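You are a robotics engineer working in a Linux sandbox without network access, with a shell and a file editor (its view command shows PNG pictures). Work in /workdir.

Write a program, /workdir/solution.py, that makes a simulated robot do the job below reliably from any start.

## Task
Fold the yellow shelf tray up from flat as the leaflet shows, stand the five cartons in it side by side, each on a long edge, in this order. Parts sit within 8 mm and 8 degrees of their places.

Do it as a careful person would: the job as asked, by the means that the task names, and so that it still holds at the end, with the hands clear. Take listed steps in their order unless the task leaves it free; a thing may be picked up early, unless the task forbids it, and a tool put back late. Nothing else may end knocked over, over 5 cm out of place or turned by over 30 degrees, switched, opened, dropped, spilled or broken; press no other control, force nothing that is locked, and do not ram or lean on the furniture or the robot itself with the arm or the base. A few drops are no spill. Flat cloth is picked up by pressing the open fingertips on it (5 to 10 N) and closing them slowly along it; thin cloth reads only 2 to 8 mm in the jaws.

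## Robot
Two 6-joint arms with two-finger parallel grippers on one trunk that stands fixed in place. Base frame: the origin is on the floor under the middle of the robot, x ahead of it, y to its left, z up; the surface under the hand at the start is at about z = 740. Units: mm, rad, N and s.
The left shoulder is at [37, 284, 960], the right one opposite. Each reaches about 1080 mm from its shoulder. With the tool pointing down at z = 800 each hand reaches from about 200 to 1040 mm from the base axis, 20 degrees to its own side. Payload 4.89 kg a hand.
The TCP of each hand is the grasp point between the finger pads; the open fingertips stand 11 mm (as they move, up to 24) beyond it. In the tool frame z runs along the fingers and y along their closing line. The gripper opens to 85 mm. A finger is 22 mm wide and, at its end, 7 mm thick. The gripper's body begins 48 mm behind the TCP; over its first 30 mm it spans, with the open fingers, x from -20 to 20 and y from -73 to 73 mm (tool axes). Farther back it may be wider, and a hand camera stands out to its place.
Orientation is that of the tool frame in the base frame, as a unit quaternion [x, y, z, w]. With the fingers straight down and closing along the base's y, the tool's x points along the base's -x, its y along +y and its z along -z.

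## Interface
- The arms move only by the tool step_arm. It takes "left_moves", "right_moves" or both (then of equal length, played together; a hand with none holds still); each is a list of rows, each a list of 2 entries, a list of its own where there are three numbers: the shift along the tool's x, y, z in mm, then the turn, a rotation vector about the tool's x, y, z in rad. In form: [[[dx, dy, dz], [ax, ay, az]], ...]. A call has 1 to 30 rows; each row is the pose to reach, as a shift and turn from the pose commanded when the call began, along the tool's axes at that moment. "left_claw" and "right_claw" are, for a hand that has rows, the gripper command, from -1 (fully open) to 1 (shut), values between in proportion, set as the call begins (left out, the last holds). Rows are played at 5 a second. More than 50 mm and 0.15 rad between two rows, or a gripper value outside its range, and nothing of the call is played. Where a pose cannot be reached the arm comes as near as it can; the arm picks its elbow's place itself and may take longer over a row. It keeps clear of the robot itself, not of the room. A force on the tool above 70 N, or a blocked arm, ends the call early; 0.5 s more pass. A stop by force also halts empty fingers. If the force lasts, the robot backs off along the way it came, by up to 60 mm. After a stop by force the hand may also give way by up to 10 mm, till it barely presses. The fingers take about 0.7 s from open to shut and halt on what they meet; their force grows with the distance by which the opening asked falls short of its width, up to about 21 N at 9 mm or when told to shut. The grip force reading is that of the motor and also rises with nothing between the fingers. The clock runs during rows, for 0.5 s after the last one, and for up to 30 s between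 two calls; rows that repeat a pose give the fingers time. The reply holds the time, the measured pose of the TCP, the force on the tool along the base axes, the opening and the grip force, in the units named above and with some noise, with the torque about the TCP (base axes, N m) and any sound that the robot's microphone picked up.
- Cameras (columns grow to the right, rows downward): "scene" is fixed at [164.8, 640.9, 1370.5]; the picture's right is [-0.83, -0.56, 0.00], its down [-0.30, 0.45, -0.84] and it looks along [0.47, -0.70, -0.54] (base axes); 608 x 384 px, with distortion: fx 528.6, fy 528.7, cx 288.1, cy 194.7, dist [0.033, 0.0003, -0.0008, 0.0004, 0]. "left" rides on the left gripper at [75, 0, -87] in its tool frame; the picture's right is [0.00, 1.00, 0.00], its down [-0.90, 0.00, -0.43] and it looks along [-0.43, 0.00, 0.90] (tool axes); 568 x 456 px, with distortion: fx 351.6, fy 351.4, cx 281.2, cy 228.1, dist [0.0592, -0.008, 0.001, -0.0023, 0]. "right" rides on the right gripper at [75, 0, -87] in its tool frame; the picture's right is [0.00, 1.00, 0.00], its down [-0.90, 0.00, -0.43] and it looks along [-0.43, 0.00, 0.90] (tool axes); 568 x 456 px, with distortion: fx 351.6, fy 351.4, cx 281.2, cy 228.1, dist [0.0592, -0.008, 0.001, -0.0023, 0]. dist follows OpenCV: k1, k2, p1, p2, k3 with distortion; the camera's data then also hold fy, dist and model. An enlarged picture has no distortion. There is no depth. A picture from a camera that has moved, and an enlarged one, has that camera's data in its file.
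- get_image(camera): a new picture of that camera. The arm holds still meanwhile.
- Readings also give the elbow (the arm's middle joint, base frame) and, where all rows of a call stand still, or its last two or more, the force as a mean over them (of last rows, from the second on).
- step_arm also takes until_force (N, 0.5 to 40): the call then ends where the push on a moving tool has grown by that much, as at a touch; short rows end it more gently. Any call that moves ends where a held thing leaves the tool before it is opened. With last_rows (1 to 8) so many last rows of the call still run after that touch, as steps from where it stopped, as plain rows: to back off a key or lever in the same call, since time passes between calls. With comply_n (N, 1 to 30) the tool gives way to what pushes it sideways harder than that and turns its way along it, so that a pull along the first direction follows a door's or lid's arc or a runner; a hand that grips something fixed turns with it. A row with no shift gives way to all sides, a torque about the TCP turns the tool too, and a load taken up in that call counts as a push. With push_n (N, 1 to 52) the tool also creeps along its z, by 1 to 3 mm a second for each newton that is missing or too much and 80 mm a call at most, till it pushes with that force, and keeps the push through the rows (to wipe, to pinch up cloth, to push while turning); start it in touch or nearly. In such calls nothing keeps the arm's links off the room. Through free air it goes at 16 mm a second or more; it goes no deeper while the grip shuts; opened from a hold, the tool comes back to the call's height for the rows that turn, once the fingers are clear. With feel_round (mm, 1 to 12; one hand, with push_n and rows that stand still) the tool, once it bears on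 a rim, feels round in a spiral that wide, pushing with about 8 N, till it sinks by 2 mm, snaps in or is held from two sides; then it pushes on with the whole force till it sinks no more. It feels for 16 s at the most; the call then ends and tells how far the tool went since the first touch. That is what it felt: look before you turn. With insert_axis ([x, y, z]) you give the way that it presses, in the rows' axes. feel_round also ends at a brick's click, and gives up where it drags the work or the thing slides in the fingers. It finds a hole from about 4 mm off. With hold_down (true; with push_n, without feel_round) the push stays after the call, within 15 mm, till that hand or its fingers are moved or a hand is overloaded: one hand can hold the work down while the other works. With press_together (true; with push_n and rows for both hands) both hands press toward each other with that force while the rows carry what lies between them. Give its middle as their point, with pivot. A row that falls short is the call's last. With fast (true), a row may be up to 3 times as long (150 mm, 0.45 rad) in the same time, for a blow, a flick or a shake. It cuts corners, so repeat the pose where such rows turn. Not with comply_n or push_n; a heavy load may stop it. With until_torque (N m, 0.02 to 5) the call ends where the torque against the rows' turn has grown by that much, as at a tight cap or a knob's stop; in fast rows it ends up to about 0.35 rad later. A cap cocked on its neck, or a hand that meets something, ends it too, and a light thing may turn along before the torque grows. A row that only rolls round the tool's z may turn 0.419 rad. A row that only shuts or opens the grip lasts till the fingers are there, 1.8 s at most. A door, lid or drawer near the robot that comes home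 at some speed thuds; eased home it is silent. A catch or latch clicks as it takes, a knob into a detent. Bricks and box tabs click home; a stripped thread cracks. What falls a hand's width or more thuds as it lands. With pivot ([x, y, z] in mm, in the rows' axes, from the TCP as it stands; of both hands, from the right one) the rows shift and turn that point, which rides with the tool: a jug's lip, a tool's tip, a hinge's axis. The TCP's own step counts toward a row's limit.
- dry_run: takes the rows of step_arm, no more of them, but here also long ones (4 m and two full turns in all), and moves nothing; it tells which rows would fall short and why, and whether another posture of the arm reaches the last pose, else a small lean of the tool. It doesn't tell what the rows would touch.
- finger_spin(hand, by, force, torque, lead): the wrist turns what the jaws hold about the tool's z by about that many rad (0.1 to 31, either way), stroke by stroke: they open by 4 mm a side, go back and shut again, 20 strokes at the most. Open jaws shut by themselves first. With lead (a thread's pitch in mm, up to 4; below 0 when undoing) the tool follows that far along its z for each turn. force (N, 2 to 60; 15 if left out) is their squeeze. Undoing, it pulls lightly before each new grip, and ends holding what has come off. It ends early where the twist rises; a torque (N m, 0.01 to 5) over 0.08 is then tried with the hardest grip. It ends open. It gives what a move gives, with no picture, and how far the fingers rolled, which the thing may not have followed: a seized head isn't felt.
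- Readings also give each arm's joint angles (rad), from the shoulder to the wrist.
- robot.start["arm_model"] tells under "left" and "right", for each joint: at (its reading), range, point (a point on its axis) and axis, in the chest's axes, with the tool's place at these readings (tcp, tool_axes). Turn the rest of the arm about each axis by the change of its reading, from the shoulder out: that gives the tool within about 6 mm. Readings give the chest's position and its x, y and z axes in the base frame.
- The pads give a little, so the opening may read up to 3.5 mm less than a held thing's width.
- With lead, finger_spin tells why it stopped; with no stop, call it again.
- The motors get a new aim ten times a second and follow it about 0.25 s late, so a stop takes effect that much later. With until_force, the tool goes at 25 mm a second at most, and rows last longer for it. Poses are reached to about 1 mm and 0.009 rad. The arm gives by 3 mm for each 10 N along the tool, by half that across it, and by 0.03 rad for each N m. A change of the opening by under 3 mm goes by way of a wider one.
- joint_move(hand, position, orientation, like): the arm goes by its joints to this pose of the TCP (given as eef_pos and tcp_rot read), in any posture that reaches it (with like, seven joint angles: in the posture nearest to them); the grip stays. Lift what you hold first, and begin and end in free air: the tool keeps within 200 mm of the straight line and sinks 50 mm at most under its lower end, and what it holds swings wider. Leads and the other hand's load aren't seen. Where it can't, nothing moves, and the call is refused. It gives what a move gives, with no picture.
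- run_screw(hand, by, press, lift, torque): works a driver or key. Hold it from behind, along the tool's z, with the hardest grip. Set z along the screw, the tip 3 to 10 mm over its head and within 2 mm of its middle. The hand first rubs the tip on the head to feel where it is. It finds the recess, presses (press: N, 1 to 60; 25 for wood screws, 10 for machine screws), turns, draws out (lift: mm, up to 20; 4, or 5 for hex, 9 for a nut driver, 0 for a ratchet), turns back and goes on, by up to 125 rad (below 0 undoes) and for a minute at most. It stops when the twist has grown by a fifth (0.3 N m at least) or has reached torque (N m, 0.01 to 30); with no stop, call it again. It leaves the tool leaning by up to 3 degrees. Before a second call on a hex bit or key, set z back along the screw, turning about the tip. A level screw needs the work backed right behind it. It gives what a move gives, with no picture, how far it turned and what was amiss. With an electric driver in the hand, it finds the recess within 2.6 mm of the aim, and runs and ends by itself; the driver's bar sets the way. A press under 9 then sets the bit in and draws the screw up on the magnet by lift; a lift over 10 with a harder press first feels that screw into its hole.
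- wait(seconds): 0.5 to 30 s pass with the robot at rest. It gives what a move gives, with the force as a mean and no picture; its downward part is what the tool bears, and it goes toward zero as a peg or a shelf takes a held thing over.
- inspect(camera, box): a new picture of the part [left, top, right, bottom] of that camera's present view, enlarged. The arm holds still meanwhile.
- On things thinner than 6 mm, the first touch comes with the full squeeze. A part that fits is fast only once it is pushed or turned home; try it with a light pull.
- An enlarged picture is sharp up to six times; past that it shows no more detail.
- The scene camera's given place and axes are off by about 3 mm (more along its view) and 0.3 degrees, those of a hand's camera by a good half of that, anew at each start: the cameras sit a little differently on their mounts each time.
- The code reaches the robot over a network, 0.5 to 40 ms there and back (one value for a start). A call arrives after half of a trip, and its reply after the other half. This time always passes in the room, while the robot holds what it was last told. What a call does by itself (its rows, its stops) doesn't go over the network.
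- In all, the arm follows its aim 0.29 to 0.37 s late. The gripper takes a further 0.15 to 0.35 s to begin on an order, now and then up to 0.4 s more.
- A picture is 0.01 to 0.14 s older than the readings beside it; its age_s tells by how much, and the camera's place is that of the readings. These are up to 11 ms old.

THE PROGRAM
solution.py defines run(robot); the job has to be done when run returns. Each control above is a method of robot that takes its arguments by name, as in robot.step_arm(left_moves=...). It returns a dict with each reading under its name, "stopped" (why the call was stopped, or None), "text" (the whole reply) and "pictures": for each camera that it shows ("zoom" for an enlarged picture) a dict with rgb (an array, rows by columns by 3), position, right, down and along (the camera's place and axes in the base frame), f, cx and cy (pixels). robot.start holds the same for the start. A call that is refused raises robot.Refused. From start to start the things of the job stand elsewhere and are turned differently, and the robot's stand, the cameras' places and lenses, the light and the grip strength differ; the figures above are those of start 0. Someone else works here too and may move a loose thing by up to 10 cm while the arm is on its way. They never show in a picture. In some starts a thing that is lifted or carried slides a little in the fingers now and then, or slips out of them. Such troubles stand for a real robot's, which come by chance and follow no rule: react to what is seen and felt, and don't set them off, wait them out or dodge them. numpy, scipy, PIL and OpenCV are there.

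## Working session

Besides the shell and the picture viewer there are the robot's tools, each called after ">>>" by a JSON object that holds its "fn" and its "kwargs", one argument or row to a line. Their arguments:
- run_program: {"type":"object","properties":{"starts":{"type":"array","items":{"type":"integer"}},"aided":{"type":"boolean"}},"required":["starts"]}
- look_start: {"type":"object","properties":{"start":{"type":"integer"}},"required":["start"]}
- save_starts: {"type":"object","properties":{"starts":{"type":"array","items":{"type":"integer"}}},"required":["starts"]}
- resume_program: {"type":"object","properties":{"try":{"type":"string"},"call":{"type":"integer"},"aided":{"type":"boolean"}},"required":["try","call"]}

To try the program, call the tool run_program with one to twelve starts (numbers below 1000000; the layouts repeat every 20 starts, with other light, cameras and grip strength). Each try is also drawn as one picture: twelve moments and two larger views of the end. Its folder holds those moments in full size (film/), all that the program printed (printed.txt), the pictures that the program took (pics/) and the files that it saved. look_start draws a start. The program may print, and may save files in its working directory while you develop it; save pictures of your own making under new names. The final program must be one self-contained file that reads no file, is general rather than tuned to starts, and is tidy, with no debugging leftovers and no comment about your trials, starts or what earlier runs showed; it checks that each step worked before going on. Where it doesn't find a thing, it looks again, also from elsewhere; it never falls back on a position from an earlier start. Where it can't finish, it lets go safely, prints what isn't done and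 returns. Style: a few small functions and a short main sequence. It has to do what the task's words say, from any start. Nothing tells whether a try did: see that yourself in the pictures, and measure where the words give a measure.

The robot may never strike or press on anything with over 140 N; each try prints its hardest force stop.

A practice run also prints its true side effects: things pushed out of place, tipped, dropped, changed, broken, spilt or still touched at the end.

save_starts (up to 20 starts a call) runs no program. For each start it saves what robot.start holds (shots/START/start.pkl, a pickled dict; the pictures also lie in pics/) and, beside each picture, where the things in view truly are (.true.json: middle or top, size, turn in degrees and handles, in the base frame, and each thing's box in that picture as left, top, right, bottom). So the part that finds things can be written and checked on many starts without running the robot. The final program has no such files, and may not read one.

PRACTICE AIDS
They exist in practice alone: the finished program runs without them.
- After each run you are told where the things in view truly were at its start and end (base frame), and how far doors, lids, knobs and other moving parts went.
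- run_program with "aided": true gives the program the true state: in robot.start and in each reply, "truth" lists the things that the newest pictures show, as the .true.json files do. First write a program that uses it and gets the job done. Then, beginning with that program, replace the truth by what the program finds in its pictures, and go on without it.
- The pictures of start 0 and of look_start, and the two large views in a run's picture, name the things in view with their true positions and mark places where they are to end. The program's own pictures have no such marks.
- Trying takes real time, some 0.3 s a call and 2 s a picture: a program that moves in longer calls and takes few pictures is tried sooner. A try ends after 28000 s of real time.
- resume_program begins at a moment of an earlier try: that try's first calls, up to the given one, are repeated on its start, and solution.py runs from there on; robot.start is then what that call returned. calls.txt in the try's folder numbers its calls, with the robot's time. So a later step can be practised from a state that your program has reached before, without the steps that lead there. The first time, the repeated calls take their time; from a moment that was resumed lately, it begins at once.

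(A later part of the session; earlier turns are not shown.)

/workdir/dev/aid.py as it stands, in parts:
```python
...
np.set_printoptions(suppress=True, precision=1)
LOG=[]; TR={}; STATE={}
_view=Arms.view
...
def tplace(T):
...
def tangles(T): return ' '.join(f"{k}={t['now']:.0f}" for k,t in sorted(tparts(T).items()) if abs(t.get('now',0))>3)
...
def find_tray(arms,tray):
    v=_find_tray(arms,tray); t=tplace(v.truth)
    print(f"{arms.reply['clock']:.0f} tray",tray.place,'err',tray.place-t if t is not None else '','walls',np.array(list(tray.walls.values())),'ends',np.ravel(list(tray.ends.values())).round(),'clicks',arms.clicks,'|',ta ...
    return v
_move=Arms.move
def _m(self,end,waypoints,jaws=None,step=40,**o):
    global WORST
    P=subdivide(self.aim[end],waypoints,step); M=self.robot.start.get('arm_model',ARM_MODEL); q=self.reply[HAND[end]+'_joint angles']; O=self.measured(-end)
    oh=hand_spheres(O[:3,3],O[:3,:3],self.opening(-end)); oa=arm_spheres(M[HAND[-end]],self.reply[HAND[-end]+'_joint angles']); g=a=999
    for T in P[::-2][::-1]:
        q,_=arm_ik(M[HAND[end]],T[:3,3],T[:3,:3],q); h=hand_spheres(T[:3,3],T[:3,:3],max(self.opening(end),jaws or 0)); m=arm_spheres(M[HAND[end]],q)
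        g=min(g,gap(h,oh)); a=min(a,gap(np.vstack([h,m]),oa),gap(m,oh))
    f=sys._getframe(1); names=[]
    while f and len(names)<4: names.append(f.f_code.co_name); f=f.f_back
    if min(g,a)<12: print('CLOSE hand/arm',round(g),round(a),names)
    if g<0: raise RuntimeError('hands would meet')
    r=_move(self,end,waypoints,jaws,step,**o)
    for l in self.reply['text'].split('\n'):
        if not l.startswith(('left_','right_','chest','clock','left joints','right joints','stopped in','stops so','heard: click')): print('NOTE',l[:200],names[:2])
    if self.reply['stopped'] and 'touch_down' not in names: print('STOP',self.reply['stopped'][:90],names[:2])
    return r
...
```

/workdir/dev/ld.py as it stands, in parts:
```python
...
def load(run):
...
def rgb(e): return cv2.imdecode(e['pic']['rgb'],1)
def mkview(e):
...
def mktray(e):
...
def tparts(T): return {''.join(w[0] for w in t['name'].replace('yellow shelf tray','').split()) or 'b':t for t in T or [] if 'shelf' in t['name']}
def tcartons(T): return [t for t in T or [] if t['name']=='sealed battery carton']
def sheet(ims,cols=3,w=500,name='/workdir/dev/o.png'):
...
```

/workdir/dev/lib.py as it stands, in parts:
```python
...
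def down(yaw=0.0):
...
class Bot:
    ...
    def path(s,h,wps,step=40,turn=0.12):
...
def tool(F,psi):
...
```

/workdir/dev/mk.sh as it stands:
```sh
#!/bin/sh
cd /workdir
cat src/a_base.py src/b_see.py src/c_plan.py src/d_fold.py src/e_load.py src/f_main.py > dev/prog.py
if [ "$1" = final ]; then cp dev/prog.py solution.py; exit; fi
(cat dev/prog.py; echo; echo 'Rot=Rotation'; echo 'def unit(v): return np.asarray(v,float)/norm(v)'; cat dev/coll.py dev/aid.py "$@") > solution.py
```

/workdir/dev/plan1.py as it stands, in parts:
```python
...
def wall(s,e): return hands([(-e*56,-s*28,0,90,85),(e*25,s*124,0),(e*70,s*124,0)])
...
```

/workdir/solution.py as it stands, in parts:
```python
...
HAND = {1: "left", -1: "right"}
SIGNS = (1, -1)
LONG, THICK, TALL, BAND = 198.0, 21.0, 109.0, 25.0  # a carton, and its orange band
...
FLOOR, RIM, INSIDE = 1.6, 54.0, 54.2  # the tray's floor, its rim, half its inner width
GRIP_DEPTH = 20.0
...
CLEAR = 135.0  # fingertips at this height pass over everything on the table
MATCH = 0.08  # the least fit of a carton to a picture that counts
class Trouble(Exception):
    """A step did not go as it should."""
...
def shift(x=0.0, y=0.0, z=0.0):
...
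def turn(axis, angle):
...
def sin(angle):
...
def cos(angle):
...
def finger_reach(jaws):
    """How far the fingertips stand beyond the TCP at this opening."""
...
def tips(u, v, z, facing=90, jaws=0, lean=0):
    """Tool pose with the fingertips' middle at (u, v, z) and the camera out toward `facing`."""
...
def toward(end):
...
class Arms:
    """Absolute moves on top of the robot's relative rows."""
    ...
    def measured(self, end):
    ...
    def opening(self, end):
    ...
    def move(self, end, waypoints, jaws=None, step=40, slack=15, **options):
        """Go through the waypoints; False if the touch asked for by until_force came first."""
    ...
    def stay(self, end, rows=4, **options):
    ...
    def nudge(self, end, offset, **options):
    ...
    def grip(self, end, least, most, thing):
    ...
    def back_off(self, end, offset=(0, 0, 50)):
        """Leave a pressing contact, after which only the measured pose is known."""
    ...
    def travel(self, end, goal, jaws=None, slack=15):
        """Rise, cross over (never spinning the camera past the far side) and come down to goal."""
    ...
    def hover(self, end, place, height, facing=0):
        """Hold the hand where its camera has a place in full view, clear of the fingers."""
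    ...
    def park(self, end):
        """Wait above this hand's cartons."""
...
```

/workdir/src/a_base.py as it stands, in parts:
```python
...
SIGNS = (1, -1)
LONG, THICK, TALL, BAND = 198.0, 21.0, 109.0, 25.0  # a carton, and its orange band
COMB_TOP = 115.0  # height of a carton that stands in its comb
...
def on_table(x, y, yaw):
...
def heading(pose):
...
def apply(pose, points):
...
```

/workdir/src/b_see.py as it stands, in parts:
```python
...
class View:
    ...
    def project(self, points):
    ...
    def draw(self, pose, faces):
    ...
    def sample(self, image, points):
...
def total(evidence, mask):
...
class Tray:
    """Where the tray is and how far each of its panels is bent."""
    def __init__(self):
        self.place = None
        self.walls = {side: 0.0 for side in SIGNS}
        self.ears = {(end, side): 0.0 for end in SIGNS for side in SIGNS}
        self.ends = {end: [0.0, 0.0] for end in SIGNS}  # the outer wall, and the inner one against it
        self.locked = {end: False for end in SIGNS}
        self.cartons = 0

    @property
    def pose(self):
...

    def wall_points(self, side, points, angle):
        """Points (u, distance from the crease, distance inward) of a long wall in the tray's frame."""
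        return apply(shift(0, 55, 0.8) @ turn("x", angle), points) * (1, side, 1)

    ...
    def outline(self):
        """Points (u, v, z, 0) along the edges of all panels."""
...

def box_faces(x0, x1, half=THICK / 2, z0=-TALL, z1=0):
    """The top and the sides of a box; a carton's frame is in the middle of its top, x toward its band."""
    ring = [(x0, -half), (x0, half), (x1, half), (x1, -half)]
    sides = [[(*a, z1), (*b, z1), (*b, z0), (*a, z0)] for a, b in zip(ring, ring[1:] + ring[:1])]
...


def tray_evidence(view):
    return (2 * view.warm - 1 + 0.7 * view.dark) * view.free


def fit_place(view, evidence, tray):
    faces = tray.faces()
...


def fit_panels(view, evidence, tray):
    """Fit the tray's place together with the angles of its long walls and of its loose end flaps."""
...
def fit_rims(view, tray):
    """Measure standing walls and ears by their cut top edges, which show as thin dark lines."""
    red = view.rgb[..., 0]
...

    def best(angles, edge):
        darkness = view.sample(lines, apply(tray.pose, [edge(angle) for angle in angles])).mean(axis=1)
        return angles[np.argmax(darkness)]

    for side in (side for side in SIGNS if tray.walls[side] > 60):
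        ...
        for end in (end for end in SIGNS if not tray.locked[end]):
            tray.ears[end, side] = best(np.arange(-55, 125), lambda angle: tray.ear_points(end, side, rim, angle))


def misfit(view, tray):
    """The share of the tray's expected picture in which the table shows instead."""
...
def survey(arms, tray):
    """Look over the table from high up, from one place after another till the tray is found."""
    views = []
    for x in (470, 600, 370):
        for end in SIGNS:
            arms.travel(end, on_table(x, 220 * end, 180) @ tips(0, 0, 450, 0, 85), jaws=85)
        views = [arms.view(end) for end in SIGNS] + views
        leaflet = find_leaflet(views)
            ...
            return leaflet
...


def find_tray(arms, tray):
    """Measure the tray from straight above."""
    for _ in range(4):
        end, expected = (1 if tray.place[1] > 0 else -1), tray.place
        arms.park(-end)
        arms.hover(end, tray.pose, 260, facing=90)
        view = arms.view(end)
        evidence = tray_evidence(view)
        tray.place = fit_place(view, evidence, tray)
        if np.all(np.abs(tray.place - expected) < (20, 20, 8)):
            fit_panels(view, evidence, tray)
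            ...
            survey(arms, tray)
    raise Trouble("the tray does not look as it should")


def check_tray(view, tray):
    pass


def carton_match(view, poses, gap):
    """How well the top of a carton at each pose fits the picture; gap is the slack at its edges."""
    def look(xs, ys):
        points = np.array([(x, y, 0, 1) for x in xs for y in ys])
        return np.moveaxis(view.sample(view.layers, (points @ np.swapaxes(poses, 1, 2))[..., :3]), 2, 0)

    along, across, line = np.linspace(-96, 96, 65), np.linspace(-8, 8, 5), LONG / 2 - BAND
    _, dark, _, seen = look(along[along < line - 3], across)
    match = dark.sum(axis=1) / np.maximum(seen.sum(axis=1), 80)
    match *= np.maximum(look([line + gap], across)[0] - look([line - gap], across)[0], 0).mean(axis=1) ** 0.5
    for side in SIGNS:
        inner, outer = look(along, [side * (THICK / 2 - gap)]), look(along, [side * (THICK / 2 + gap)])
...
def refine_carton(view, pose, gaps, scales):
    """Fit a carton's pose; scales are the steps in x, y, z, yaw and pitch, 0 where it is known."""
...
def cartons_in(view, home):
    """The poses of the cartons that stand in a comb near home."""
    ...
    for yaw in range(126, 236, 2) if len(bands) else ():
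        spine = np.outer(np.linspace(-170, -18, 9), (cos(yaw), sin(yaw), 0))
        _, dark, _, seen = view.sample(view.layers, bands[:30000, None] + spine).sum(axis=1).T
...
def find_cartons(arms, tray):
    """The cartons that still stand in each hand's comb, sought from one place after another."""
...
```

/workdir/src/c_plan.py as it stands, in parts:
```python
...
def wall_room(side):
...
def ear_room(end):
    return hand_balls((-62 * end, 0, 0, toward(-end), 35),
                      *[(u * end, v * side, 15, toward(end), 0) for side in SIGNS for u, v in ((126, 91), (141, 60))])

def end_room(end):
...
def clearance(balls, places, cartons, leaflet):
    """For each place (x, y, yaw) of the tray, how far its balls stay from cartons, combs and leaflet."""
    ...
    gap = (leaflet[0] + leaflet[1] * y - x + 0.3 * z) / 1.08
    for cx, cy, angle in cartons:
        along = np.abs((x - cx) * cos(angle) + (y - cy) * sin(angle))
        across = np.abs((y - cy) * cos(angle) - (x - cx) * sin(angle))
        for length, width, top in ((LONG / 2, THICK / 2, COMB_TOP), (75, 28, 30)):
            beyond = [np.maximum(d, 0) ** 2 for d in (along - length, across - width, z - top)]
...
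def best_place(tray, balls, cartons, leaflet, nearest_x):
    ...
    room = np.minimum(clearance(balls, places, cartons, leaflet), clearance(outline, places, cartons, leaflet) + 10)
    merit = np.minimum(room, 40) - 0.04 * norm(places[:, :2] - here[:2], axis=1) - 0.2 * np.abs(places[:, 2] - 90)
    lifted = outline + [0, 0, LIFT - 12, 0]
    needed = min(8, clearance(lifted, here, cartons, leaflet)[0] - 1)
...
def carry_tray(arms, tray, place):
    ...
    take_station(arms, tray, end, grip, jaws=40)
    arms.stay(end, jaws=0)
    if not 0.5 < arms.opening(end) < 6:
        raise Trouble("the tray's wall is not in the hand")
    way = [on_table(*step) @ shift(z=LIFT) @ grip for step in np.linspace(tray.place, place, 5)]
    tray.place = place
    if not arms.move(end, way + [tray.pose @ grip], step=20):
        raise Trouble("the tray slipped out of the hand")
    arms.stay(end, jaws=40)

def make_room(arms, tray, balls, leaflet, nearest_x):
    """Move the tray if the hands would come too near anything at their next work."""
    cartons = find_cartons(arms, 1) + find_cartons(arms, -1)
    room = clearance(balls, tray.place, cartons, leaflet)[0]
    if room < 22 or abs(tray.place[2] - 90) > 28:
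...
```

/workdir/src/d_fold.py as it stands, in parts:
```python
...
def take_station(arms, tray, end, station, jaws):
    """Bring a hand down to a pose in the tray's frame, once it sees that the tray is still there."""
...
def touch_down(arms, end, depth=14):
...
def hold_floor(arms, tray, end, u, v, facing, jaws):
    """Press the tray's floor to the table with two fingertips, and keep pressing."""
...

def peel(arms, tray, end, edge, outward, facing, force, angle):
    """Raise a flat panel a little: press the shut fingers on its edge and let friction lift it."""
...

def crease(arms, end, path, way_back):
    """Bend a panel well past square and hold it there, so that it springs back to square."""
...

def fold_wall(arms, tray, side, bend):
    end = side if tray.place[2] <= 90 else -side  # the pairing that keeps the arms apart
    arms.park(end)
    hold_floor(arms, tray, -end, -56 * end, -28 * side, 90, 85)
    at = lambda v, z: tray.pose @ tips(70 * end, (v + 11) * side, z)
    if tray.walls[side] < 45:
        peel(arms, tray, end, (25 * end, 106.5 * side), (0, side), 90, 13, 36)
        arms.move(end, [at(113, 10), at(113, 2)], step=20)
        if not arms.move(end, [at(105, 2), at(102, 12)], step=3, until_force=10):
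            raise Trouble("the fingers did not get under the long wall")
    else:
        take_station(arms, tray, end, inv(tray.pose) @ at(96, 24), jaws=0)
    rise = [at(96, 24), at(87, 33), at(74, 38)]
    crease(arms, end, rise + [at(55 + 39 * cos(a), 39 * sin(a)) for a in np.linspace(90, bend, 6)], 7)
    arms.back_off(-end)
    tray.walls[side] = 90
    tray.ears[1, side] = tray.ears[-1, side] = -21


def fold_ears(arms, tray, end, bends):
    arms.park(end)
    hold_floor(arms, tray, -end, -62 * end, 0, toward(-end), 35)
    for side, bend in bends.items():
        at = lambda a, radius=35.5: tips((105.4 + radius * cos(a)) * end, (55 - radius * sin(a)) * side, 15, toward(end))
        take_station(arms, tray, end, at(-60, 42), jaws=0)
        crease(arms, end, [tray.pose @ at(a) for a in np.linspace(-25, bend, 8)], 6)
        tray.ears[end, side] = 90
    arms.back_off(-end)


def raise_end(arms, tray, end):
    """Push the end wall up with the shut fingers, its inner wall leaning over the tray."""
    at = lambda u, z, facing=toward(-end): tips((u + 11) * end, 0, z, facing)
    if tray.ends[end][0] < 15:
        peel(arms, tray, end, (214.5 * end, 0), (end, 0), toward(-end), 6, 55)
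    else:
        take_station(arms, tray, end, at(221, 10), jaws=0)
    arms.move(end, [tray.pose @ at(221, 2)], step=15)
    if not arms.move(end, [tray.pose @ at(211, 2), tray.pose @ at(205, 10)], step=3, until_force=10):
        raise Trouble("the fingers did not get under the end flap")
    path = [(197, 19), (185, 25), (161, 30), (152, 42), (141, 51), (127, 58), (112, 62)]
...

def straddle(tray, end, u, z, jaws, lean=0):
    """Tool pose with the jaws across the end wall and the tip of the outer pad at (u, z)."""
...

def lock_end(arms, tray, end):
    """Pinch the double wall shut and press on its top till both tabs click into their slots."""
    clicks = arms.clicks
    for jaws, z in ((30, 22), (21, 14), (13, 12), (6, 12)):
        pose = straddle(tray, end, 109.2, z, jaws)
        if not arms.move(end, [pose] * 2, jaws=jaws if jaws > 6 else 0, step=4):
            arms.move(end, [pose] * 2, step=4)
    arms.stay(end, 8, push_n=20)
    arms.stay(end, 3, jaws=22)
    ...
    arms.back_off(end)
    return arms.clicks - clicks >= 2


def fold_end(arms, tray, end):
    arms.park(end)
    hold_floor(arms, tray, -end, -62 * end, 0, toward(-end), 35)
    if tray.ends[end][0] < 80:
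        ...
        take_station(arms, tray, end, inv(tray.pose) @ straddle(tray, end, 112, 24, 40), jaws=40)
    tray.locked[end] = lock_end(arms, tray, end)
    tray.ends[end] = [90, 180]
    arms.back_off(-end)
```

View /workdir/dev/o.png

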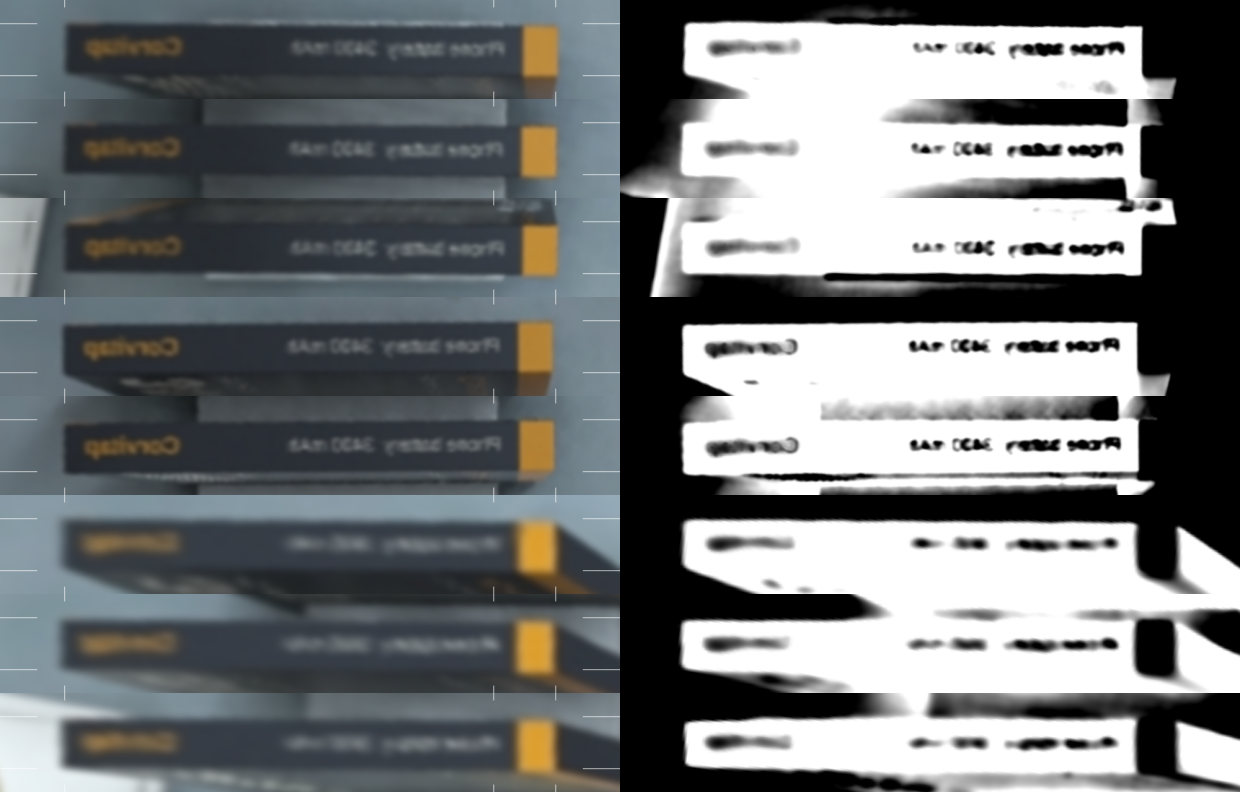

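```bash
cd /workdir; sed -i 's/198.0, 21.0, 109.0, 25.0/198.0, 21.0, 109.0, 14.0/' src/a_base.py; sed -i 's/np.linspace(-170, -18, 9)/np.linspace(-180, -14, 9)/' src/b_see.py; dev/mk.sh; cat > /tmp/t.py <<'E'
import sys; sys.path.insert(0,'/workdir/dev')
from ld import *
L=load(25); ims=[]
for i in (26,30):
    e=L[i]; v=mkview(e); t=mktray(e); red=v.rgb[...,0]
    lines = v.free * (1 - red / (cv2.morphologyEx(red, cv2.MORPH_CLOSE, np.ones((9, 9))) + 1))
    p=v.project(apply(t.pose,[(0,0,30)]))[0].astype(int); s=np.s_[max(p[1]-160,0):p[1]+170,p[0]-310:p[0]+310]
    ims+=[v.rgb[s],lines[s]*600]
sheet(ims,2,620)
for i,e in enumerate(L):
    if e['label'] in ('find_cartons','survey') and i<10:
        v=mkview(e); t0=time.time(); C=cartons_in(v,on_table(700,330*e['end'],180))
        print(i,round(time.time()-t0,1),[(c[:2,3].round(1).tolist(),round(float(heading(c))-180,1),round(float(carton_match(v,c[None],2.5)[0]),2)) for c in C])
E
python /tmp/t.py
```

```text
0 0.4 [([780.9, 234.6], -7.7, 0.31), ([795.9, 346.0], -8.0, 0.22), ([788.5, 290.7], -7.9, 0.15)]
1 0.2 [([663.8, -316.5], -35.4, 0.24), ([631.9, -361.4], -35.4, 0.23)]
3 0.4 [([778.2, 235.9], -7.6, 0.2), ([785.5, 291.3], -7.6, 0.21), ([792.9, 346.7], -7.7, 0.22)]
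4 0.3 [([662.9, -315.9], -35.6, 0.15), ([631.1, -360.8], -35.4, 0.21)]
8 0.4 [([792.7, 346.2], -7.7, 0.22), ([778.0, 235.7], -7.6, 0.2), ([785.4, 290.9], -7.6, 0.21)]
9 0.3 [([663.5, -315.3], -36.1, 0.17), ([631.6, -360.4], -35.4, 0.23)]
```

View /workdir/dev/o.png

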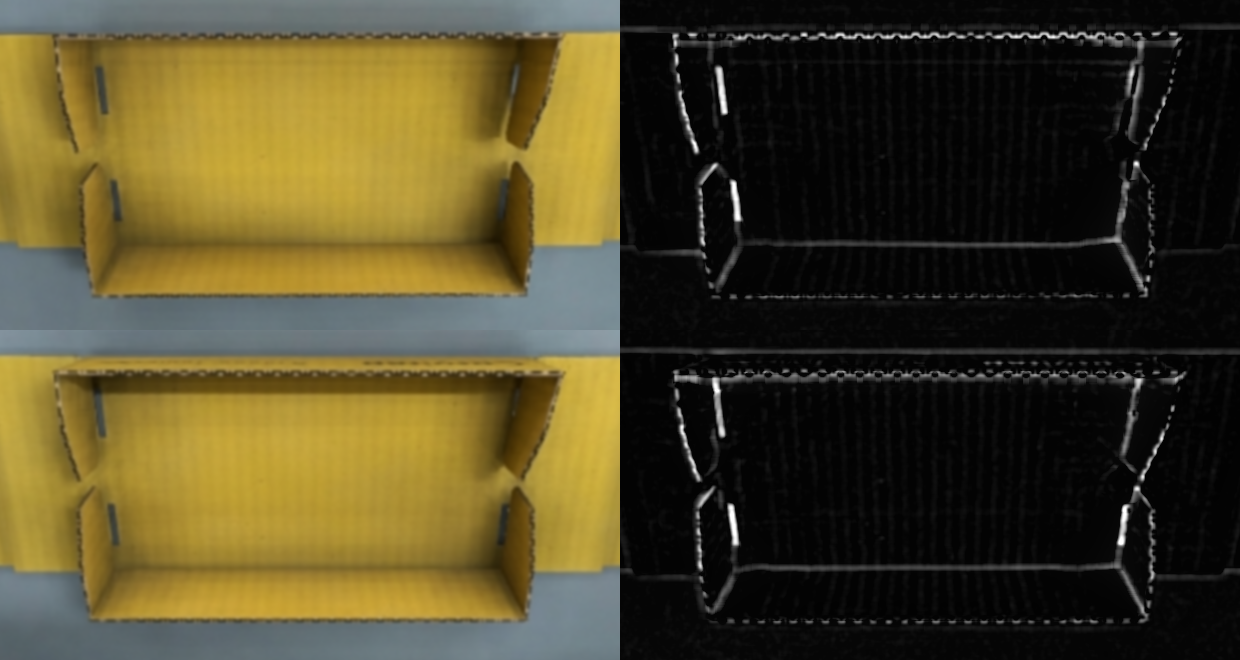

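```bash
cd /workdir; python - <<'E'
p='src/b_see.py'; s=open(p).read()
s=s.replace('''        darkness = view.sample(lines, apply(tray.pose, [edge(angle) for angle in angles])).mean(axis=1)
        return angles[np.argmax(darkness)]''','''        darkness = view.sample(lines, apply(tray.pose, [edge(angle) for angle in angles]))
        dashes = np.sqrt(np.abs(darkness[:, 3:] - darkness[:, :-3]))
        return angles[np.argmax(dashes.mean(axis=1) ** 2 * darkness.mean(axis=1) ** 0.5)]''')
s=s.replace("thin dark lines","thin dashed lines").replace("np.arange(-55, 125)","np.arange(-55, 111)")
old=s[s.index('def tray_evidence'):s.index('def fit_place')]
new='''def tray_evidence(view, tray):
    """For each pixel, how much it speaks for (or against) belonging to the tray."""
    evidence = (2 * view.warm - 1 + 0.7 * view.dark) * view.free
    for slot in range(tray.cartons):
        evidence *= 1 - view.draw(tray.slot(slot), box_faces(3))
    return evidence


'''
s=s.replace(old,new)
old=s[s.index('def box_faces'):s.index('def tray_evidence')]
new='''def box_faces(margin):
    """A carton's top and sides; its frame is in the middle of its top, with x toward the band."""
    ring = [(a * (LONG / 2 + margin), b * (THICK / 2 + margin)) for a, b in ((-1, -1), (-1, 1), (1, 1), (1, -1))]
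    sides = [[(*a, 0), (*b, 0), (*b, -TALL), (*a, -TALL)] for a, b in zip(ring, ring[1:] + ring[:1])]
    return [[(*corner, 0) for corner in ring]] + sides


'''
s=s.replace(old,new)
s=s.replace('''    def wall_points(''','''    def slot(self, number):
        """The pose of the carton with this number, counted from the far wall."""
        return self.pose @ shift(0, (THICK + 0.2) * (number + 0.5) - INSIDE, FLOOR + TALL)

    def wall_points(''')
s=s.replace('''        self.locked = {end: False for end in SIGNS}
''','''        self.locked = {end: False for end in SIGNS}
        self.tabs = {end: 0 for end in SIGNS}  # how many have clicked home
''')
s=s.replace('''        end, expected = (1 if tray.place[1] > 0 else -1), tray.place
''','''        end, expected = (1 if tray.place[1] > 0 else -1), tray.place
        end = -end if arms.holding[end] else end
''').replace("evidence = tray_evidence(view)","evidence = tray_evidence(view, tray)")
s=s.replace("views = [arms.view(end) for end in SIGNS] + views","views = [arms.view(end) for end in SIGNS if not arms.holding[end]] + views")
s=s.replace("            arms.travel(end, on_table(x, 220 * end, 180) @ tips(0, 0, 450, 0, 85), jaws=85)","            arms.hover(end, on_table(x, 220 * end, 180), 450)").replace("for x in (470, 600, 370)","for x in (490, 620, 390)")
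s=s.replace("    match *= np.maximum(look([line + gap], across)[0] - look([line - gap], across)[0], 0).mean(axis=1) ** 0.5\n",
"    band, rest = look([line + gap], across), look([line - gap], across)\n    match *= (band[0] * np.clip(band[2] - rest[2], 0, 1)).mean(axis=1) ** 0.5\n")
old=s[s.index('def check_tray'):s.index('def carton_match')]
new='''def check_tray(view, tray):
    """Make sure that the tray has not been moved since it was measured."""
    evidence, faces = tray_evidence(view, tray), tray.faces()
    place = fit_place(view, evidence, tray)
    before, after = view.draw(tray.pose, faces), view.draw(on_table(*place), faces)
    gain = (total(evidence, after) - total(evidence, before)) / max(cv2.countNonZero(before), 1)
    if misfit(view, tray) > 0.2 or (gain > 0.03 and np.any(np.abs(place - tray.place) > (7, 7, 4))):
        raise Trouble("the tray is not where it was")


'''
s=s.replace(old,new)
open(p,'w').write(s)

p='src/c_plan.py'; s=open(p).read()
s=s.replace('''    for cx, cy, angle in cartons:
        along = np.abs((x - cx) * cos(angle) + (y - cy) * sin(angle))
        across = np.abs((y - cy) * cos(angle) - (x - cx) * sin(angle))
''','''    for carton in cartons:
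        along, across = (np.abs((x - carton[0, 3]) * carton[0, i] + (y - carton[1, 3]) * carton[1, i]) for i in (0, 1))
''')
s=s.replace('''*[(u * end, v * side, 15, toward(end), 0) for side''','''*[(u * end, v * side, 12, 90, 0) for side''')
s=s.replace('''    merit = np.minimum(room, 40) - 0.04 * norm(places[:, :2] - here[:2], axis=1) - 0.2 * np.abs(places[:, 2] - 90)
''','''    stretch = np.hypot(places[:, 0] - 60, np.abs(places[:, 1]) + 420)  # from the farther shoulder
    merit = (np.minimum(room, 40) - 0.04 * norm(places[:, :2] - here[:2], axis=1)
             - 0.2 * np.abs(places[:, 2] - 90) - 0.5 * np.maximum(stretch - 810, 0))
''')
s=s.replace('''    arms.stay(end, jaws=0)
    if not 0.5 < arms.opening(end) < 6:
        raise Trouble("the tray's wall is not in the hand")
''','''    arms.grip(end, 0.5, 6, "tray's wall")
''')
s=s.replace('''    tray.place = place
    if not arms.move(end, way + [tray.pose @ grip], step=20):
        raise Trouble("the tray slipped out of the hand")
''','''    tray.place = place
    arms.move(end, way + [tray.pose @ grip], step=20)
''')
s=s.replace("    cartons = find_cartons(arms, 1) + find_cartons(arms, -1)\n","    cartons = sum(find_cartons(arms, tray).values(), [])\n")
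open(p,'w').write(s)

p='src/d_fold.py'; s=open(p).read()
old=s[s.index('def peel'):s.index('def crease')]
new='''def lift_edge(arms, end, outward, force, first, last):
    """Press the shut fingers on a panel's edge and follow its arc, so that friction raises it."""
    push = dict(push_n=force, insert_axis=(-outward @ arms.aim[end][:3, :3]).round(3).tolist())
    arms.stay(end, 6, **push)
    arc = [51.5 * (outward * cos(angle + 3) + (0, 0, sin(angle))) for angle in np.linspace(first, last, 10)]
    arms.move(end, [shift(*point - arc[0]) @ arms.aim[end] for point in arc[1:]], **push)


def peel(arms, tray, end, edge, outward, facing, force, angle):
    """Raise a flat panel till it stays a little open, then take it up again from lower down."""
    edge, outward = np.array([*edge, 0.0]), np.array([*outward, 0.0])
    take_station(arms, tray, end, tips(*(edge + 17 * outward + (0, 0, 8)), facing), jaws=0)
    touch_down(arms, end)
    ground, outward = arms.aim[end], tray.pose[:3, :3] @ outward
    arms.nudge(end, -6.5 * outward)
    lift_edge(arms, end, outward, force, 0, angle)
    arms.robot.wait(seconds=3)
    arms.back_off(end, 30 * outward - (0, 0, 8))
    arms.move(end, [shift(z=2) @ ground, shift(*(0, 0, 2) - 6.5 * outward) @ ground], step=15)
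    lift_edge(arms, end, outward, 0.7 * force, 12, 48)


'''
s=s.replace(old,new)
old=s[s.index('def fold_wall'):s.index('def straddle')]
new='''def fold_wall(arms, tray, side, bend):
    end = side if tray.place[2] <= 90 else -side  # the pairing that keeps the arms apart
    arms.park(end)
    hold_floor(arms, tray, -end, -56 * end, -28 * side, 90, 85)
    at = lambda v, z, u=70: tips(u * end, (v + 11) * side, z)
    if tray.walls[side] < 45:
        peel(arms, tray, end, (25 * end, 106.5 * side), (0, side), 90, 13, 36)
        rise = [at(74, 38, 25), at(65, 38, 25), at(65, 38)]
    else:
        take_station(arms, tray, end, at(96, 24), jaws=0)
        rise = [at(87, 33), at(74, 38), at(65, 38)]
    arms.move(end, [tray.pose @ pose for pose in rise], step=7)
    crease(arms, end, [tray.pose @ at(55 + 39 * cos(a), 39 * sin(a)) for a in np.linspace(76, bend, 7)], 7)
    arms.back_off(-end)
    tray.walls[side] = 90
    tray.ears[1, side] = tray.ears[-1, side] = -21


def fold_ears(arms, tray, end, bends):
    """Turn ears in with the very tip of the leaning fingers; higher up they would open the long wall."""
    arms.park(end)
    hold_floor(arms, tray, -end, -62 * end, 0, toward(-end), 35)
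    for side, bend in bends.items():
        at = lambda a, radius=35.5: (shift((105.4 + radius * cos(a)) * end, (55 - radius * sin(a)) * side, 12)
                                     @ turn("x", np.interp(a, (45, 105), (0, 15)) * side) @ tips(0, 0, 0))
        start = min(tray.ears[end, side], 45) - 40
        take_station(arms, tray, end, at(start, 42 if start < -25 else 35.5), jaws=0)
        crease(arms, end, [tray.pose @ at(a) for a in np.linspace(max(start, -25), bend, 8)], 5)
        tray.ears[end, side] = 90
    arms.back_off(-end)


def raise_end(arms, tray, end):
    """Push the end wall up with the shut fingers, its inner wall leaning over the tray."""
    at = lambda u, z, facing=toward(-end): tips((u + 11) * end, 0, z, facing)
    if tray.ends[end][0] < 25:
        peel(arms, tray, end, (214.5 * end, 0), (end, 0), toward(-end), 6, 55)
    else:
        take_station(arms, tray, end, at(215, 15), jaws=0)
    path = [at(185, 28), at(161, 30), at(152, 42), at(141, 51), at(127, 58), at(112, 62), at(110, 62, 90)]
    arms.move(end, [tray.pose @ pose for pose in path], step=7)
    arms.aim[end] = arms.measured(end)


'''
s=s.replace(old,new)
s=s.replace('''    clicks = arms.clicks
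    for jaws''','''    for jaws''')
s=s.replace('''        pose = straddle(tray, end, 109.2, z, jaws)
        if not arms.move(end, [pose] * 2, jaws=jaws if jaws > 6 else 0, step=4):
            arms.move(end, [pose] * 2, step=4)
''','''        arms.move(end, [straddle(tray, end, 109.2, z, jaws)] * 2, jaws=jaws if jaws > 6 else 0, step=4)
''')
s=s.replace("    return arms.clicks - clicks >= 2\n","")
s=s.replace('''def fold_end(arms, tray, end):
''','''def fold_end(arms, tray, end):
    clicks = arms.clicks
''')
s=s.replace('''    tray.locked[end] = lock_end(arms, tray, end)
    tray.ends[end] = [90, 180]
''','''    lock_end(arms, tray, end)
    tray.tabs[end] += arms.clicks - clicks
    tray.ends[end] = [90, 180]
''')
open(p,'w').write(s)
E
cat > src/e_load.py <<'E'


# ---------------------------------------------------------------- loading

GRIP = tips(10, 0, -GRIP_DEPTH, 0, THICK)  # the tool in the carton's frame; the camera just sees the band


def pick_carton(arms, end, carton):
    arms.travel(end, shift(z=GRIP_DEPTH + 20) @ carton @ GRIP, jaws=42)
    carton, match = refine_carton(arms.view(end), carton, (2.5, 1, 0.5), (1, 1, 0, 0.5, 0))
    if match < MATCH:
        raise Trouble("the carton is not where it was")
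    arms.move(end, [shift(z=GRIP_DEPTH + 6) @ carton @ GRIP])
    if not arms.move(end, [carton @ GRIP], step=5, until_force=5):
        raise Trouble("a finger met the carton's top")
    arms.grip(end, THICK - 4, THICK + 3, "carton")
    arms.nudge(end, (0, 0, 35), step=12)


def fit_held(view, held):
    """The held carton's pose in the tool's frame, and whether it was seen well."""
    carton, match = refine_carton(view, view.tool @ held, (2.5, 1, 0.4), (1, 0.5, 2, 0.4, 1.5))
    return inv(view.tool) @ carton, match > MATCH


def sight(arms, tray, end):
    """Hold the carton beside the tray, and measure both in one picture."""
    held = inv(GRIP)
    for _ in range(4):
        expected = tray.place
        arms.travel(end, tray.pose @ shift(30 * end, 125, CLEAR + TALL) @ turn("z", toward(end)) @ inv(held))
        view = arms.view(end)
        held, seen = fit_held(view, held)
        if not seen:
            raise Trouble("the carton hangs askew in the hand")
        view.free *= 1 - view.draw(view.tool @ held, box_faces(1.5))
        tray.place = fit_place(view, tray_evidence(view, tray), tray)
        if misfit(view, tray) > 0.08:
            raise Trouble("the tray is not where it was")
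        if np.all(np.abs(tray.place - expected) < (10, 10, 4)):
            return held
    raise Trouble("the tray does not stay in place")


def stand_carton(arms, tray, end):
    """Lower the carton beside the others, slide it up to them and let it settle."""
    held = sight(arms, tray, end)
    at = lambda aside, rise: tray.slot(tray.cartons) @ shift(0, aside, rise) @ turn("z", toward(end)) @ inv(held)
    last = tray.cartons == 4
    rise = finger_reach(THICK) - held[2, 3] + 4 if tray.cartons else 2  # the fingers stay above the others
    arms.move(end, [at(6, CLEAR), at(6, RIM + 6)], step=20)
    if last:
        arms.move(end, [at(-1, RIM + 6), at(0, RIM + 6)], step=2)
    free = arms.move(end, [at(0 if last else 6, rise)], step=5, until_force=5)
    now, seen = fit_held(arms.view(end), held)
    if (not free and arms.aim[end][2, 3] > at(0, rise + 5)[2, 3]) or not seen or abs((inv(held) @ now)[0, 2]) > sin(3):
        raise Trouble("the carton did not go down into the tray")
    if not last:
        arms.move(end, [at(-2.5, rise)], step=2)
    arms.stay(end, 5, jaws=THICK + 4)
    arms.nudge(end, (0, 0, 50), step=15)
    tray.cartons += 1
    arms.view(end)
E
cat > src/f_main.py <<'E'


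# ---------------------------------------------------------------- the job

def bend_for(bends, panel, angle, first, most):
    """How far to bend a panel: a little more each time that it sprang back too far."""
    bends[panel] = min(most, bends[panel] + (92 - angle) / 0.6) if panel in bends and angle > 60 else first
    return bends[panel]


def next_fold(arms, tray, leaflet, nearest_x, bends):
    """Make the next fold that is missing."""
    walls = [side for side in SIGNS if tray.walls[side] < 86 and max(tray.ears[end, side] for end in SIGNS) < 30]
    ears = [(end, side) for end in SIGNS for side in SIGNS if tray.ears[end, side] < 85 and not tray.tabs[end]]
    if walls:
        if max(tray.walls.values()) < 70:
            cartons = sum(find_cartons(arms, tray).values(), [])
            walls.sort(key=lambda side: -clearance(wall_room(side), tray.place, cartons, leaflet)[0])
        else:
            make_room(arms, tray, np.vstack([wall_room(walls[0]), ear_room(1), ear_room(-1)]), leaflet, nearest_x)
        fold_wall(arms, tray, walls[0], bend_for(bends, walls[0], tray.walls[walls[0]], 156, 166))
    elif ears:
        end = ears[0][0]
        make_room(arms, tray, ear_room(end), leaflet, nearest_x)
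        fold_ears(arms, tray, end, {ear[1]: bend_for(bends, ear, tray.ears[ear], 130, 145) for ear in ears if ear[0] == end})
    else:
        end = 1 if not tray.locked[1] else -1
        make_room(arms, tray, end_room(end), leaflet, nearest_x)
        fold_end(arms, tray, end)


def next_carton(arms, tray):
    """Bring the next carton into the tray."""
    if not any(arms.holding.values()):
        found = find_cartons(arms, tray)
        end = 1 if found[1] else -1
        if not found[end]:
            raise Trouble("no carton stands in a comb")
        pick_carton(arms, end, min(found[end], key=lambda carton: norm(carton[:2, 3] - tray.place[:2])))
    end = 1 if arms.holding[1] else -1
    arms.park(-end)
    stand_carton(arms, tray, end)


def withdraw(arms):
    """Raise both hands, the higher one first."""
    for end in sorted(SIGNS, key=lambda end: -arms.aim[end][2, 3]):
        if not arms.holding[end] and 1 < arms.opening(end) < 30:
            arms.stay(end, jaws=arms.opening(end) + 8, slack=40)
        arms.back_off(end)
        arms.park(end)


def run(robot):
    arms, tray, bends = Arms(robot), Tray(), {}
    leaflet = survey(arms, tray)
    find_tray(arms, tray)
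    cartons = sum(find_cartons(arms, tray).values(), [])
    nearest_x = min([apply(tray.pose, tray.outline()[:, :3])[:, 0].min()] + [c[0, 3] - 90 for c in cartons]) - 10
    troubles = 0
    for _ in range(30):
        try:
            if not all(tray.locked.values()):
                next_fold(arms, tray, leaflet, nearest_x, bends)
                find_tray(arms, tray)
                tray.locked = {end: tray.tabs[end] >= 2 and tray.ends[end][0] > 82 for end in SIGNS}
            elif tray.cartons < 5:
                next_carton(arms, tray)
            else:
                break
        except Trouble as trouble:
            print(trouble)
            troubles += 1
            withdraw(arms)
            find_tray(arms, tray)
            if troubles > 3:
                break
    find_tray(arms, tray)
    withdraw(arms)
E
python - <<'E'
p='/workdir/dev/aid.py'; s=open(p).read()
s=s.replace("'clicks',arms.clicks,'|',tangles(v.truth))","'ears',[int(x) for x in tray.ears.values()],'clicks',arms.clicks,'|',tangles(v.truth),file=OUT)")
s=s.replace("LOG=[]; TR={}; STATE={}","LOG=[]; TR={}; STATE={}; OUT=open('dev.txt','w',buffering=1)\n_print=print\ndef print(*a,file=None):\n    _print(*a,file=OUT)\n    if file is None: _print(*a)")
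s=s.replace("print('STOP',self.reply['stopped'][:90],names[:2])","print('STOP',self.reply['stopped'][:90],names[:2],file=OUT)")
s=s.replace("print('CLOSE hand/arm',round(g),round(a),names)","print('CLOSE hand/arm',round(g),round(a),names,file=OUT)")
s=s.replace("    for l in self.reply['text']","    TRACE.write(f\"{self.reply['clock']:.0f} {HAND[end]} {'/'.join(n for n in names if n not in ('stay','nudge','_m'))} p={np.round(self.measured(end)[:3,3]-[0,0,740],1)} f={self.reply[HAND[end]+'_wrist_force']} w={self.opening(end)} c={self.clicks}\\n\")\n    for l in self.reply['text']")
s=s.replace("_move=Arms.move","TRACE=open('trace.txt','w',buffering=1)\n_move=Arms.move").replace("def _m(self,end,waypoints,jaws=None,step=40,**o):","def _m(self,end,waypoints,jaws=None,step=40,slack=15,**o):").replace("r=_move(self,end,waypoints,jaws,step,**o)","r=_move(self,end,waypoints,jaws,step,slack,**o)")
s+='''
_fit_held=fit_held
def fit_held(view,held):
    h,seen=_fit_held(view,held); d=GRIP@h; txt=''
    if view.truth and tcartons(view.truth):
        T=view.tool@h; c=apply(T,[0,0,-TALL/2]); t=min(tcartons(view.truth),key=lambda t:norm(t['centre']-c)); txt=f"true-est {(t['centre']-c)@T[:3,:3]} tilt {t['tilt']}"
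    print('  held',d[:3,3],'pitch',round(np.degrees(np.arcsin(d[0,2])),1),'yaw',round(np.degrees(np.arcsin(d[1,0])),1),round(carton_match(view,(view.tool@h)[None],2.5)[0],2),txt,file=OUT)
    return h,seen
_sight=sight
def sight(arms,tray,end):
    p=tray.place; h=_sight(arms,tray,end); t=tplace(LOG[-1]['truth'])
    print(f"{arms.reply['clock']:.0f} sight",tray.cartons,'moved',tray.place-p,'err',tray.place-t if t is not None else '',file=OUT)
    return h
'''
open(p,'w').write(s)
E
dev/mk.sh; python -c "import ast;ast.parse(open('solution.py').read())"; cat > /tmp/t.py <<'E'
import sys; sys.path.insert(0,'/workdir/dev')
from ld import *
L=load(25)
for i,e in enumerate(L):
    if e['label']=='find_tray' and i>12:
        v=mkview(e); t=mktray(e); t0=time.time(); ev=tray_evidence(v,t); t.place=fit_place(v,ev,t); fit_panels(v,ev,t); t1=time.time(); fit_rims(v,t)
        print(i,t.place,{k:float(x) for k,x in t.walls.items()},[int(x) for x in t.ears.values()],round(misfit(v,t),3),{k:x.get('now') for k,x in tparts(e['truth']).items() if abs(x.get('now',0))>3})
    if e['label']=='take_station':
        v=mkview(e); t=mktray(e); p0=t.place; out=[]
        for d in ((0,0,0),(10,0,0),(0,10,0),(0,-15,0),(60,40,0)):
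            t.place=p0+d; ev=tray_evidence(v,t); pl=fit_place(v,ev,t); F=t.faces(); b,a=v.draw(t.pose,F),v.draw(on_table(*pl),F)
            out.append(f"{(pl-p0).round(0)} g={(total(ev,a)-total(ev,b))/max(cv2.countNonZero(b),1):.3f} m={misfit(v,t):.2f}")
        print(i,e['up'][:8],' '.join(out))
E
python /tmp/t.py
```

```text
5 hold_flo [-1.  3. -0.] g=0.009 m=0.00 [-1.  3. -0.] g=0.097 m=0.01 [-1.  3. -0.] g=0.011 m=0.01 [-1.  3. -0.] g=0.045 m=0.00 [ 4. 70. -3.] g=0.478 m=0.14
6 peel [0. 1. 0.] g=0.001 m=0.00 [0. 1. 0.] g=0.081 m=0.09 [0. 1. 0.] g=0.019 m=0.00 [0. 1. 0.] g=0.020 m=0.02 [0. 1. 0.] g=0.236 m=0.27
10 carry_tr [0. 2. 0.] g=0.001 m=0.01 [0. 2. 0.] g=0.052 m=0.03 [0. 2. 0.] g=0.006 m=0.02 [0. 2. 0.] g=0.011 m=0.01 [0. 2. 0.] g=0.458 m=0.34
12 hold_flo [2. 2. 1.] g=0.002 m=0.00 [2. 2. 1.] g=0.027 m=0.02 [0. 2. 0.] g=0.006 m=0.01 [2. 6. 2.] g=0.033 m=0.01 [2. 6. 2.] g=0.384 m=0.17
13 peel [ 0. -1.  0.] g=0.000 m=0.02 [ 2. -6.  0.] g=0.055 m=1.00 [ 0. -1.  0.] g=0.015 m=0.01 [  6. -19.   1.] g=0.016 m=0.15 [60. 40.  0.] g=0.000 m=1.00
14 [761.1 -55.4 108.1] {1: 90.0, -1: 89.0} [-17, -22, -18, -23] 0.012 {'fw': 90.7, 'bw': 89.8, 'lfe': -19.6, 'rfe': -19.6, 'lbe': -22.7, 'rbe': -22.7}
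17 hold_flo [-2.  2.  0.] g=0.014 m=0.01 [-2.  2.  0.] g=0.143 m=0.06 [-2.  2.  0.] g=0.066 m=0.02 [-2.  2.  0.] g=0.044 m=0.02 [16.  6. -7.] g=0.682 m=0.42
18 fold_ear [0. 2. 0.] g=0.006 m=0.01 [8. 5. 3.] g=0.074 m=0.04 [0. 2. 0.] g=0.042 m=0.07 [0. 2. 0.] g=0.107 m=0.01 [8. 5. 3.] g=0.502 m=0.13
19 fold_ear [12.  4. -0.] g=0.096 m=0.10 [12.  4. -0.] g=0.034 m=0.03 [ 8.  3. -2.] g=0.107 m=0.16 [ 8.  3. -2.] g=0.207 m=0.13 [12.  4. -0.] g=0.505 m=0.52
20 [761.4 -55.4 109.2] {1: 79.0, -1: 81.5} [97, 89, -19, -21] 0.007 {'fw': 79.9, 'bw': 83.0, 'lfe': 97.1, 'lbe': 90.9, 'rfe': -19.5, 'rbe': -22.7}
23 hold_flo [0. 2. 1.] g=0.003 m=0.00 [0. 2. 1.] g=0.080 m=0.04 [0. 2. 1.] g=0.038 m=0.03 [0. 2. 1.] g=0.045 m=0.01 [1. 2. 1.] g=0.704 m=0.49
24 fold_ear [-2.  0.  0.] g=0.007 m=0.01 [-2.  0.  0.] g=0.073 m=0.05 [-2.  0.  0.] g=0.069 m=0.02 [-2.  0.  0.] g=0.069 m=0.13 [22.  7. -9.] g=0.637 m=0.06
25 fold_ear [-1.  0.  0.] g=0.005 m=0.01 [-1.  0.  0.] g=0.095 m=0.11 [-1.  0.  0.] g=0.080 m=0.02 [-1.  0.  0.] g=0.082 m=0.14 [21.  7. -8.] g=0.593 m=0.61
26 [762.6 -56.1 108.9] {1: 84.0, -1: 83.5} [98, 90, 87, 87] 0.006 {'fw': 83.5, 'bw': 84.6, 'lfe': 97.1, 'rfe': 88.3, 'lbe': 90.9, 'rbe': 87.7}
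29 carry_tr [-8. -2. -0.] g=0.033 m=0.00 [-6. -8. -0.] g=0.107 m=0.02 [-8. -2. -0.] g=0.058 m=0.01 [ -1. -22.   0.] g=0.010 m=0.00 [  4. -38.   0.] g=0.588 m=0.03
30 [ 820.6 -117.6   89.8] {1: 91.0, -1: 83.5} [97, 90, 87, 87] 0.009 {'fw': 89.8, 'bw': 84.6, 'lfe': 97.1, 'rfe': 88.2, 'lbe': 90.8, 'rbe': 87.6}
31 hold_flo [-4.  1.  1.] g=0.013 m=0.01 [-1.  2. -0.] g=0.101 m=0.05 [-4.  1.  1.] g=0.020 m=0.00 [-4.  1.  1.] g=0.023 m=0.01 [ 8.  6. -4.] g=0.579 m=0.34
32 peel [0. 3. 0.] g=0.020 m=0.00 [9. 3. 4.] g=0.172 m=0.07 [0. 3. 0.] g=0.043 m=0.04 [0. 3. 0.] g=0.189 m=0.00 [14.  4.  5.] g=0.982 m=0.63
```

```bash
cd /workdir; python - <<'E'
p='src/b_see.py'; s=open(p).read()
s=s.replace("/ max(cv2.countNonZero(before), 1)","/ (cv2.countNonZero(before) + 50000)")
s=s.replace("if misfit(view, tray) > 0.2 or (gain > 0.03 and np.any(np.abs(place - tray.place) > (7, 7, 4))):","if gain > 0.12 and np.any(np.abs(place - tray.place) > (10, 10, 5)):")
old=s[s.index("        if np.all(np.abs(tray.place - expected) < (20, 20, 8)):"):s.index('    raise Trouble("the tray does not look')]
new='''        if misfit(view, tray) > 0.5:
            survey(arms, tray)
        elif np.all(np.abs(tray.place - expected) < (20, 20, 8)):
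            fit_panels(view, evidence, tray)
            fit_rims(view, tray)
            if misfit(view, tray) < 0.05:
                return view
            survey(arms, tray)
'''
s=s.replace(old,new).replace("    for _ in range(4):\n        end, expected","    for _ in range(5):\n        end, expected")
open(p,'w').write(s)
E
dev/mk.sh
```

```text
(no output)
```

>>> {"fn": "run_program", "kwargs": {
  "starts": [27],
  "aided": true
}}

```text
start 27: the program ran to its end; ended at 566 s after 287 calls; force stops 0; side effects: st carton2 is still touched; picture: runs/026_start27/film.png
truly, at the start (base frame, mm): yellow shelf tray middle [706.0, -24.0, 741.0], turned -91.0 degrees; sealed battery carton middle [794.0, 347.0, 800.0], turned -8.0 degrees; sealed battery carton middle [786.0, 292.0, 800.0], turned -8.0 degrees; sealed battery carton middle [779.0, 236.0, 800.0], turned -8.0 degrees; sealed battery carton middle [663.0, -314.0, 800.0], turned -35.0 degrees; sealed battery carton middle [631.0, -360.0, 800.0], turned -35.0 degrees; carton comb middle [647.0, -337.0, 755.0], turned -125.0 degrees; yellow shelf tray right inner wall middle [701.0, -214.0, 741.0], turned to -0.0 degrees (shut 90.0, open 0.0); yellow shelf tray right wall top middle [702.0, -186.0, 741.0], turned to -0.0 degrees (shut 90.0, open 0.0); yellow shelf tray right outer wall middle [703.0, -158.0, 741.0], turned to 0.0 degrees (shut 90.0, open 0.0); yellow shelf tray right front ear middle [623.0, -151.0, 741.0], turned to 0.0 degrees (shut 90.0, open 0.0); yellow shelf tray right back ear middle [782.0, -155.0, 741.0], turned to 0.0 degrees (shut 90.0, open 0.0); yellow shelf tray front wall middle [625.0, -22.0, 741.0], turned to -0.0 degrees (shut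 90.0, open 0.0)
truly, at the end (base frame, mm): yellow shelf tray middle [705.0, -57.0, 741.0], turned -72.0 degrees; sealed battery carton middle [794.0, 347.0, 800.0], turned -8.0 degrees; sealed battery carton middle [786.0, 292.0, 800.0], turned -8.0 degrees; sealed battery carton middle [774.0, 290.0, 1060.0], turned 0.0 degrees; sealed battery carton middle [663.0, -314.0, 800.0], turned -35.0 degrees; sealed battery carton middle [631.0, -360.0, 800.0], turned -35.0 degrees; carton comb middle [786.0, 292.0, 755.0], turned -98.0 degrees; carton comb middle [647.0, -337.0, 755.0], turned -125.0 degrees; yellow shelf tray right wall top middle [738.0, -157.0, 793.0], turned to 90.8 degrees (shut 90.0, open 0.0); yellow shelf tray right front ear middle [708.0, -167.0, 766.0], turned to 89.5 degrees (shut 90.0, open 0.0); yellow shelf tray left back ear middle [731.0, 85.0, 764.0], turned to -26.9 degrees (shut 90.0, open 0.0); yellow shelf tray right outer wall middle [738.0, -159.0, 767.0], turned to 89.4 degrees (shut 90.0, open 0.0); yellow shelf tray right inner wall middle [737.0, -154.0, 767.0], turned to 88.4 degrees (shut 90.0, open 0.0); yellow shelf tray left wall top middle [672.0, 44.0, 793.0], turned to 90.4 degrees (shut 90.0, open 0.0); yellow shelf tray left outer wall middle [671.0, 46.0, 767.0], turned to 89.5 degrees (shut 90.0, open 0.0); yellow shelf tray left inner wall middle [673.0, 41.0, 767.0], turned to 89.3 degrees (shut 90.0, open 0.0)
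truly, parts that move: yellow shelf tray right inner wall turns from 90 (shut) to 0 (open) degrees: -0 at the start, -0 to 102.7 on the way, 88.4 at the end; yellow shelf tray right wall top turns from 90 (shut) to 0 (open) degrees: -0 at the start, -0 to 105.3 on the way, 90.8 at the end; yellow shelf tray right outer wall turns from 90 (shut) to 0 (open) degrees: 0 at the start, 0 to 90.5 on the way, 89.4 at the end; yellow shelf tray right front ear turns from 90 (shut) to 0 (open) degrees: 0 at the start, -33.5 to 151.7 on the way, 89.5 at the end; yellow shelf tray right back ear turns from 90 (shut) to 0 (open) degrees: 0 at the start, -50.6 to 0 on the way, -27 at the end; yellow shelf tray front wall turns from 90 (shut) to 0 (open) degrees: -0 at the start, -0 to 151.1 on the way, 89.2 at the end; yellow shelf tray left inner wall turns from 90 (shut) to 0 (open) degrees: -0 at the start, -0 to 105.6 on the way, 89.3 at the end; yellow shelf tray left wall top turns from 90 (shut) to 0 (open) degrees: -0 at the start, -0 to 104.5 on the way, 90.4 at the end
the carton did not go down into the tray
the carton did not go down into the tray
the carton did not go down into the tray
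the carton did not go down into the tray
```

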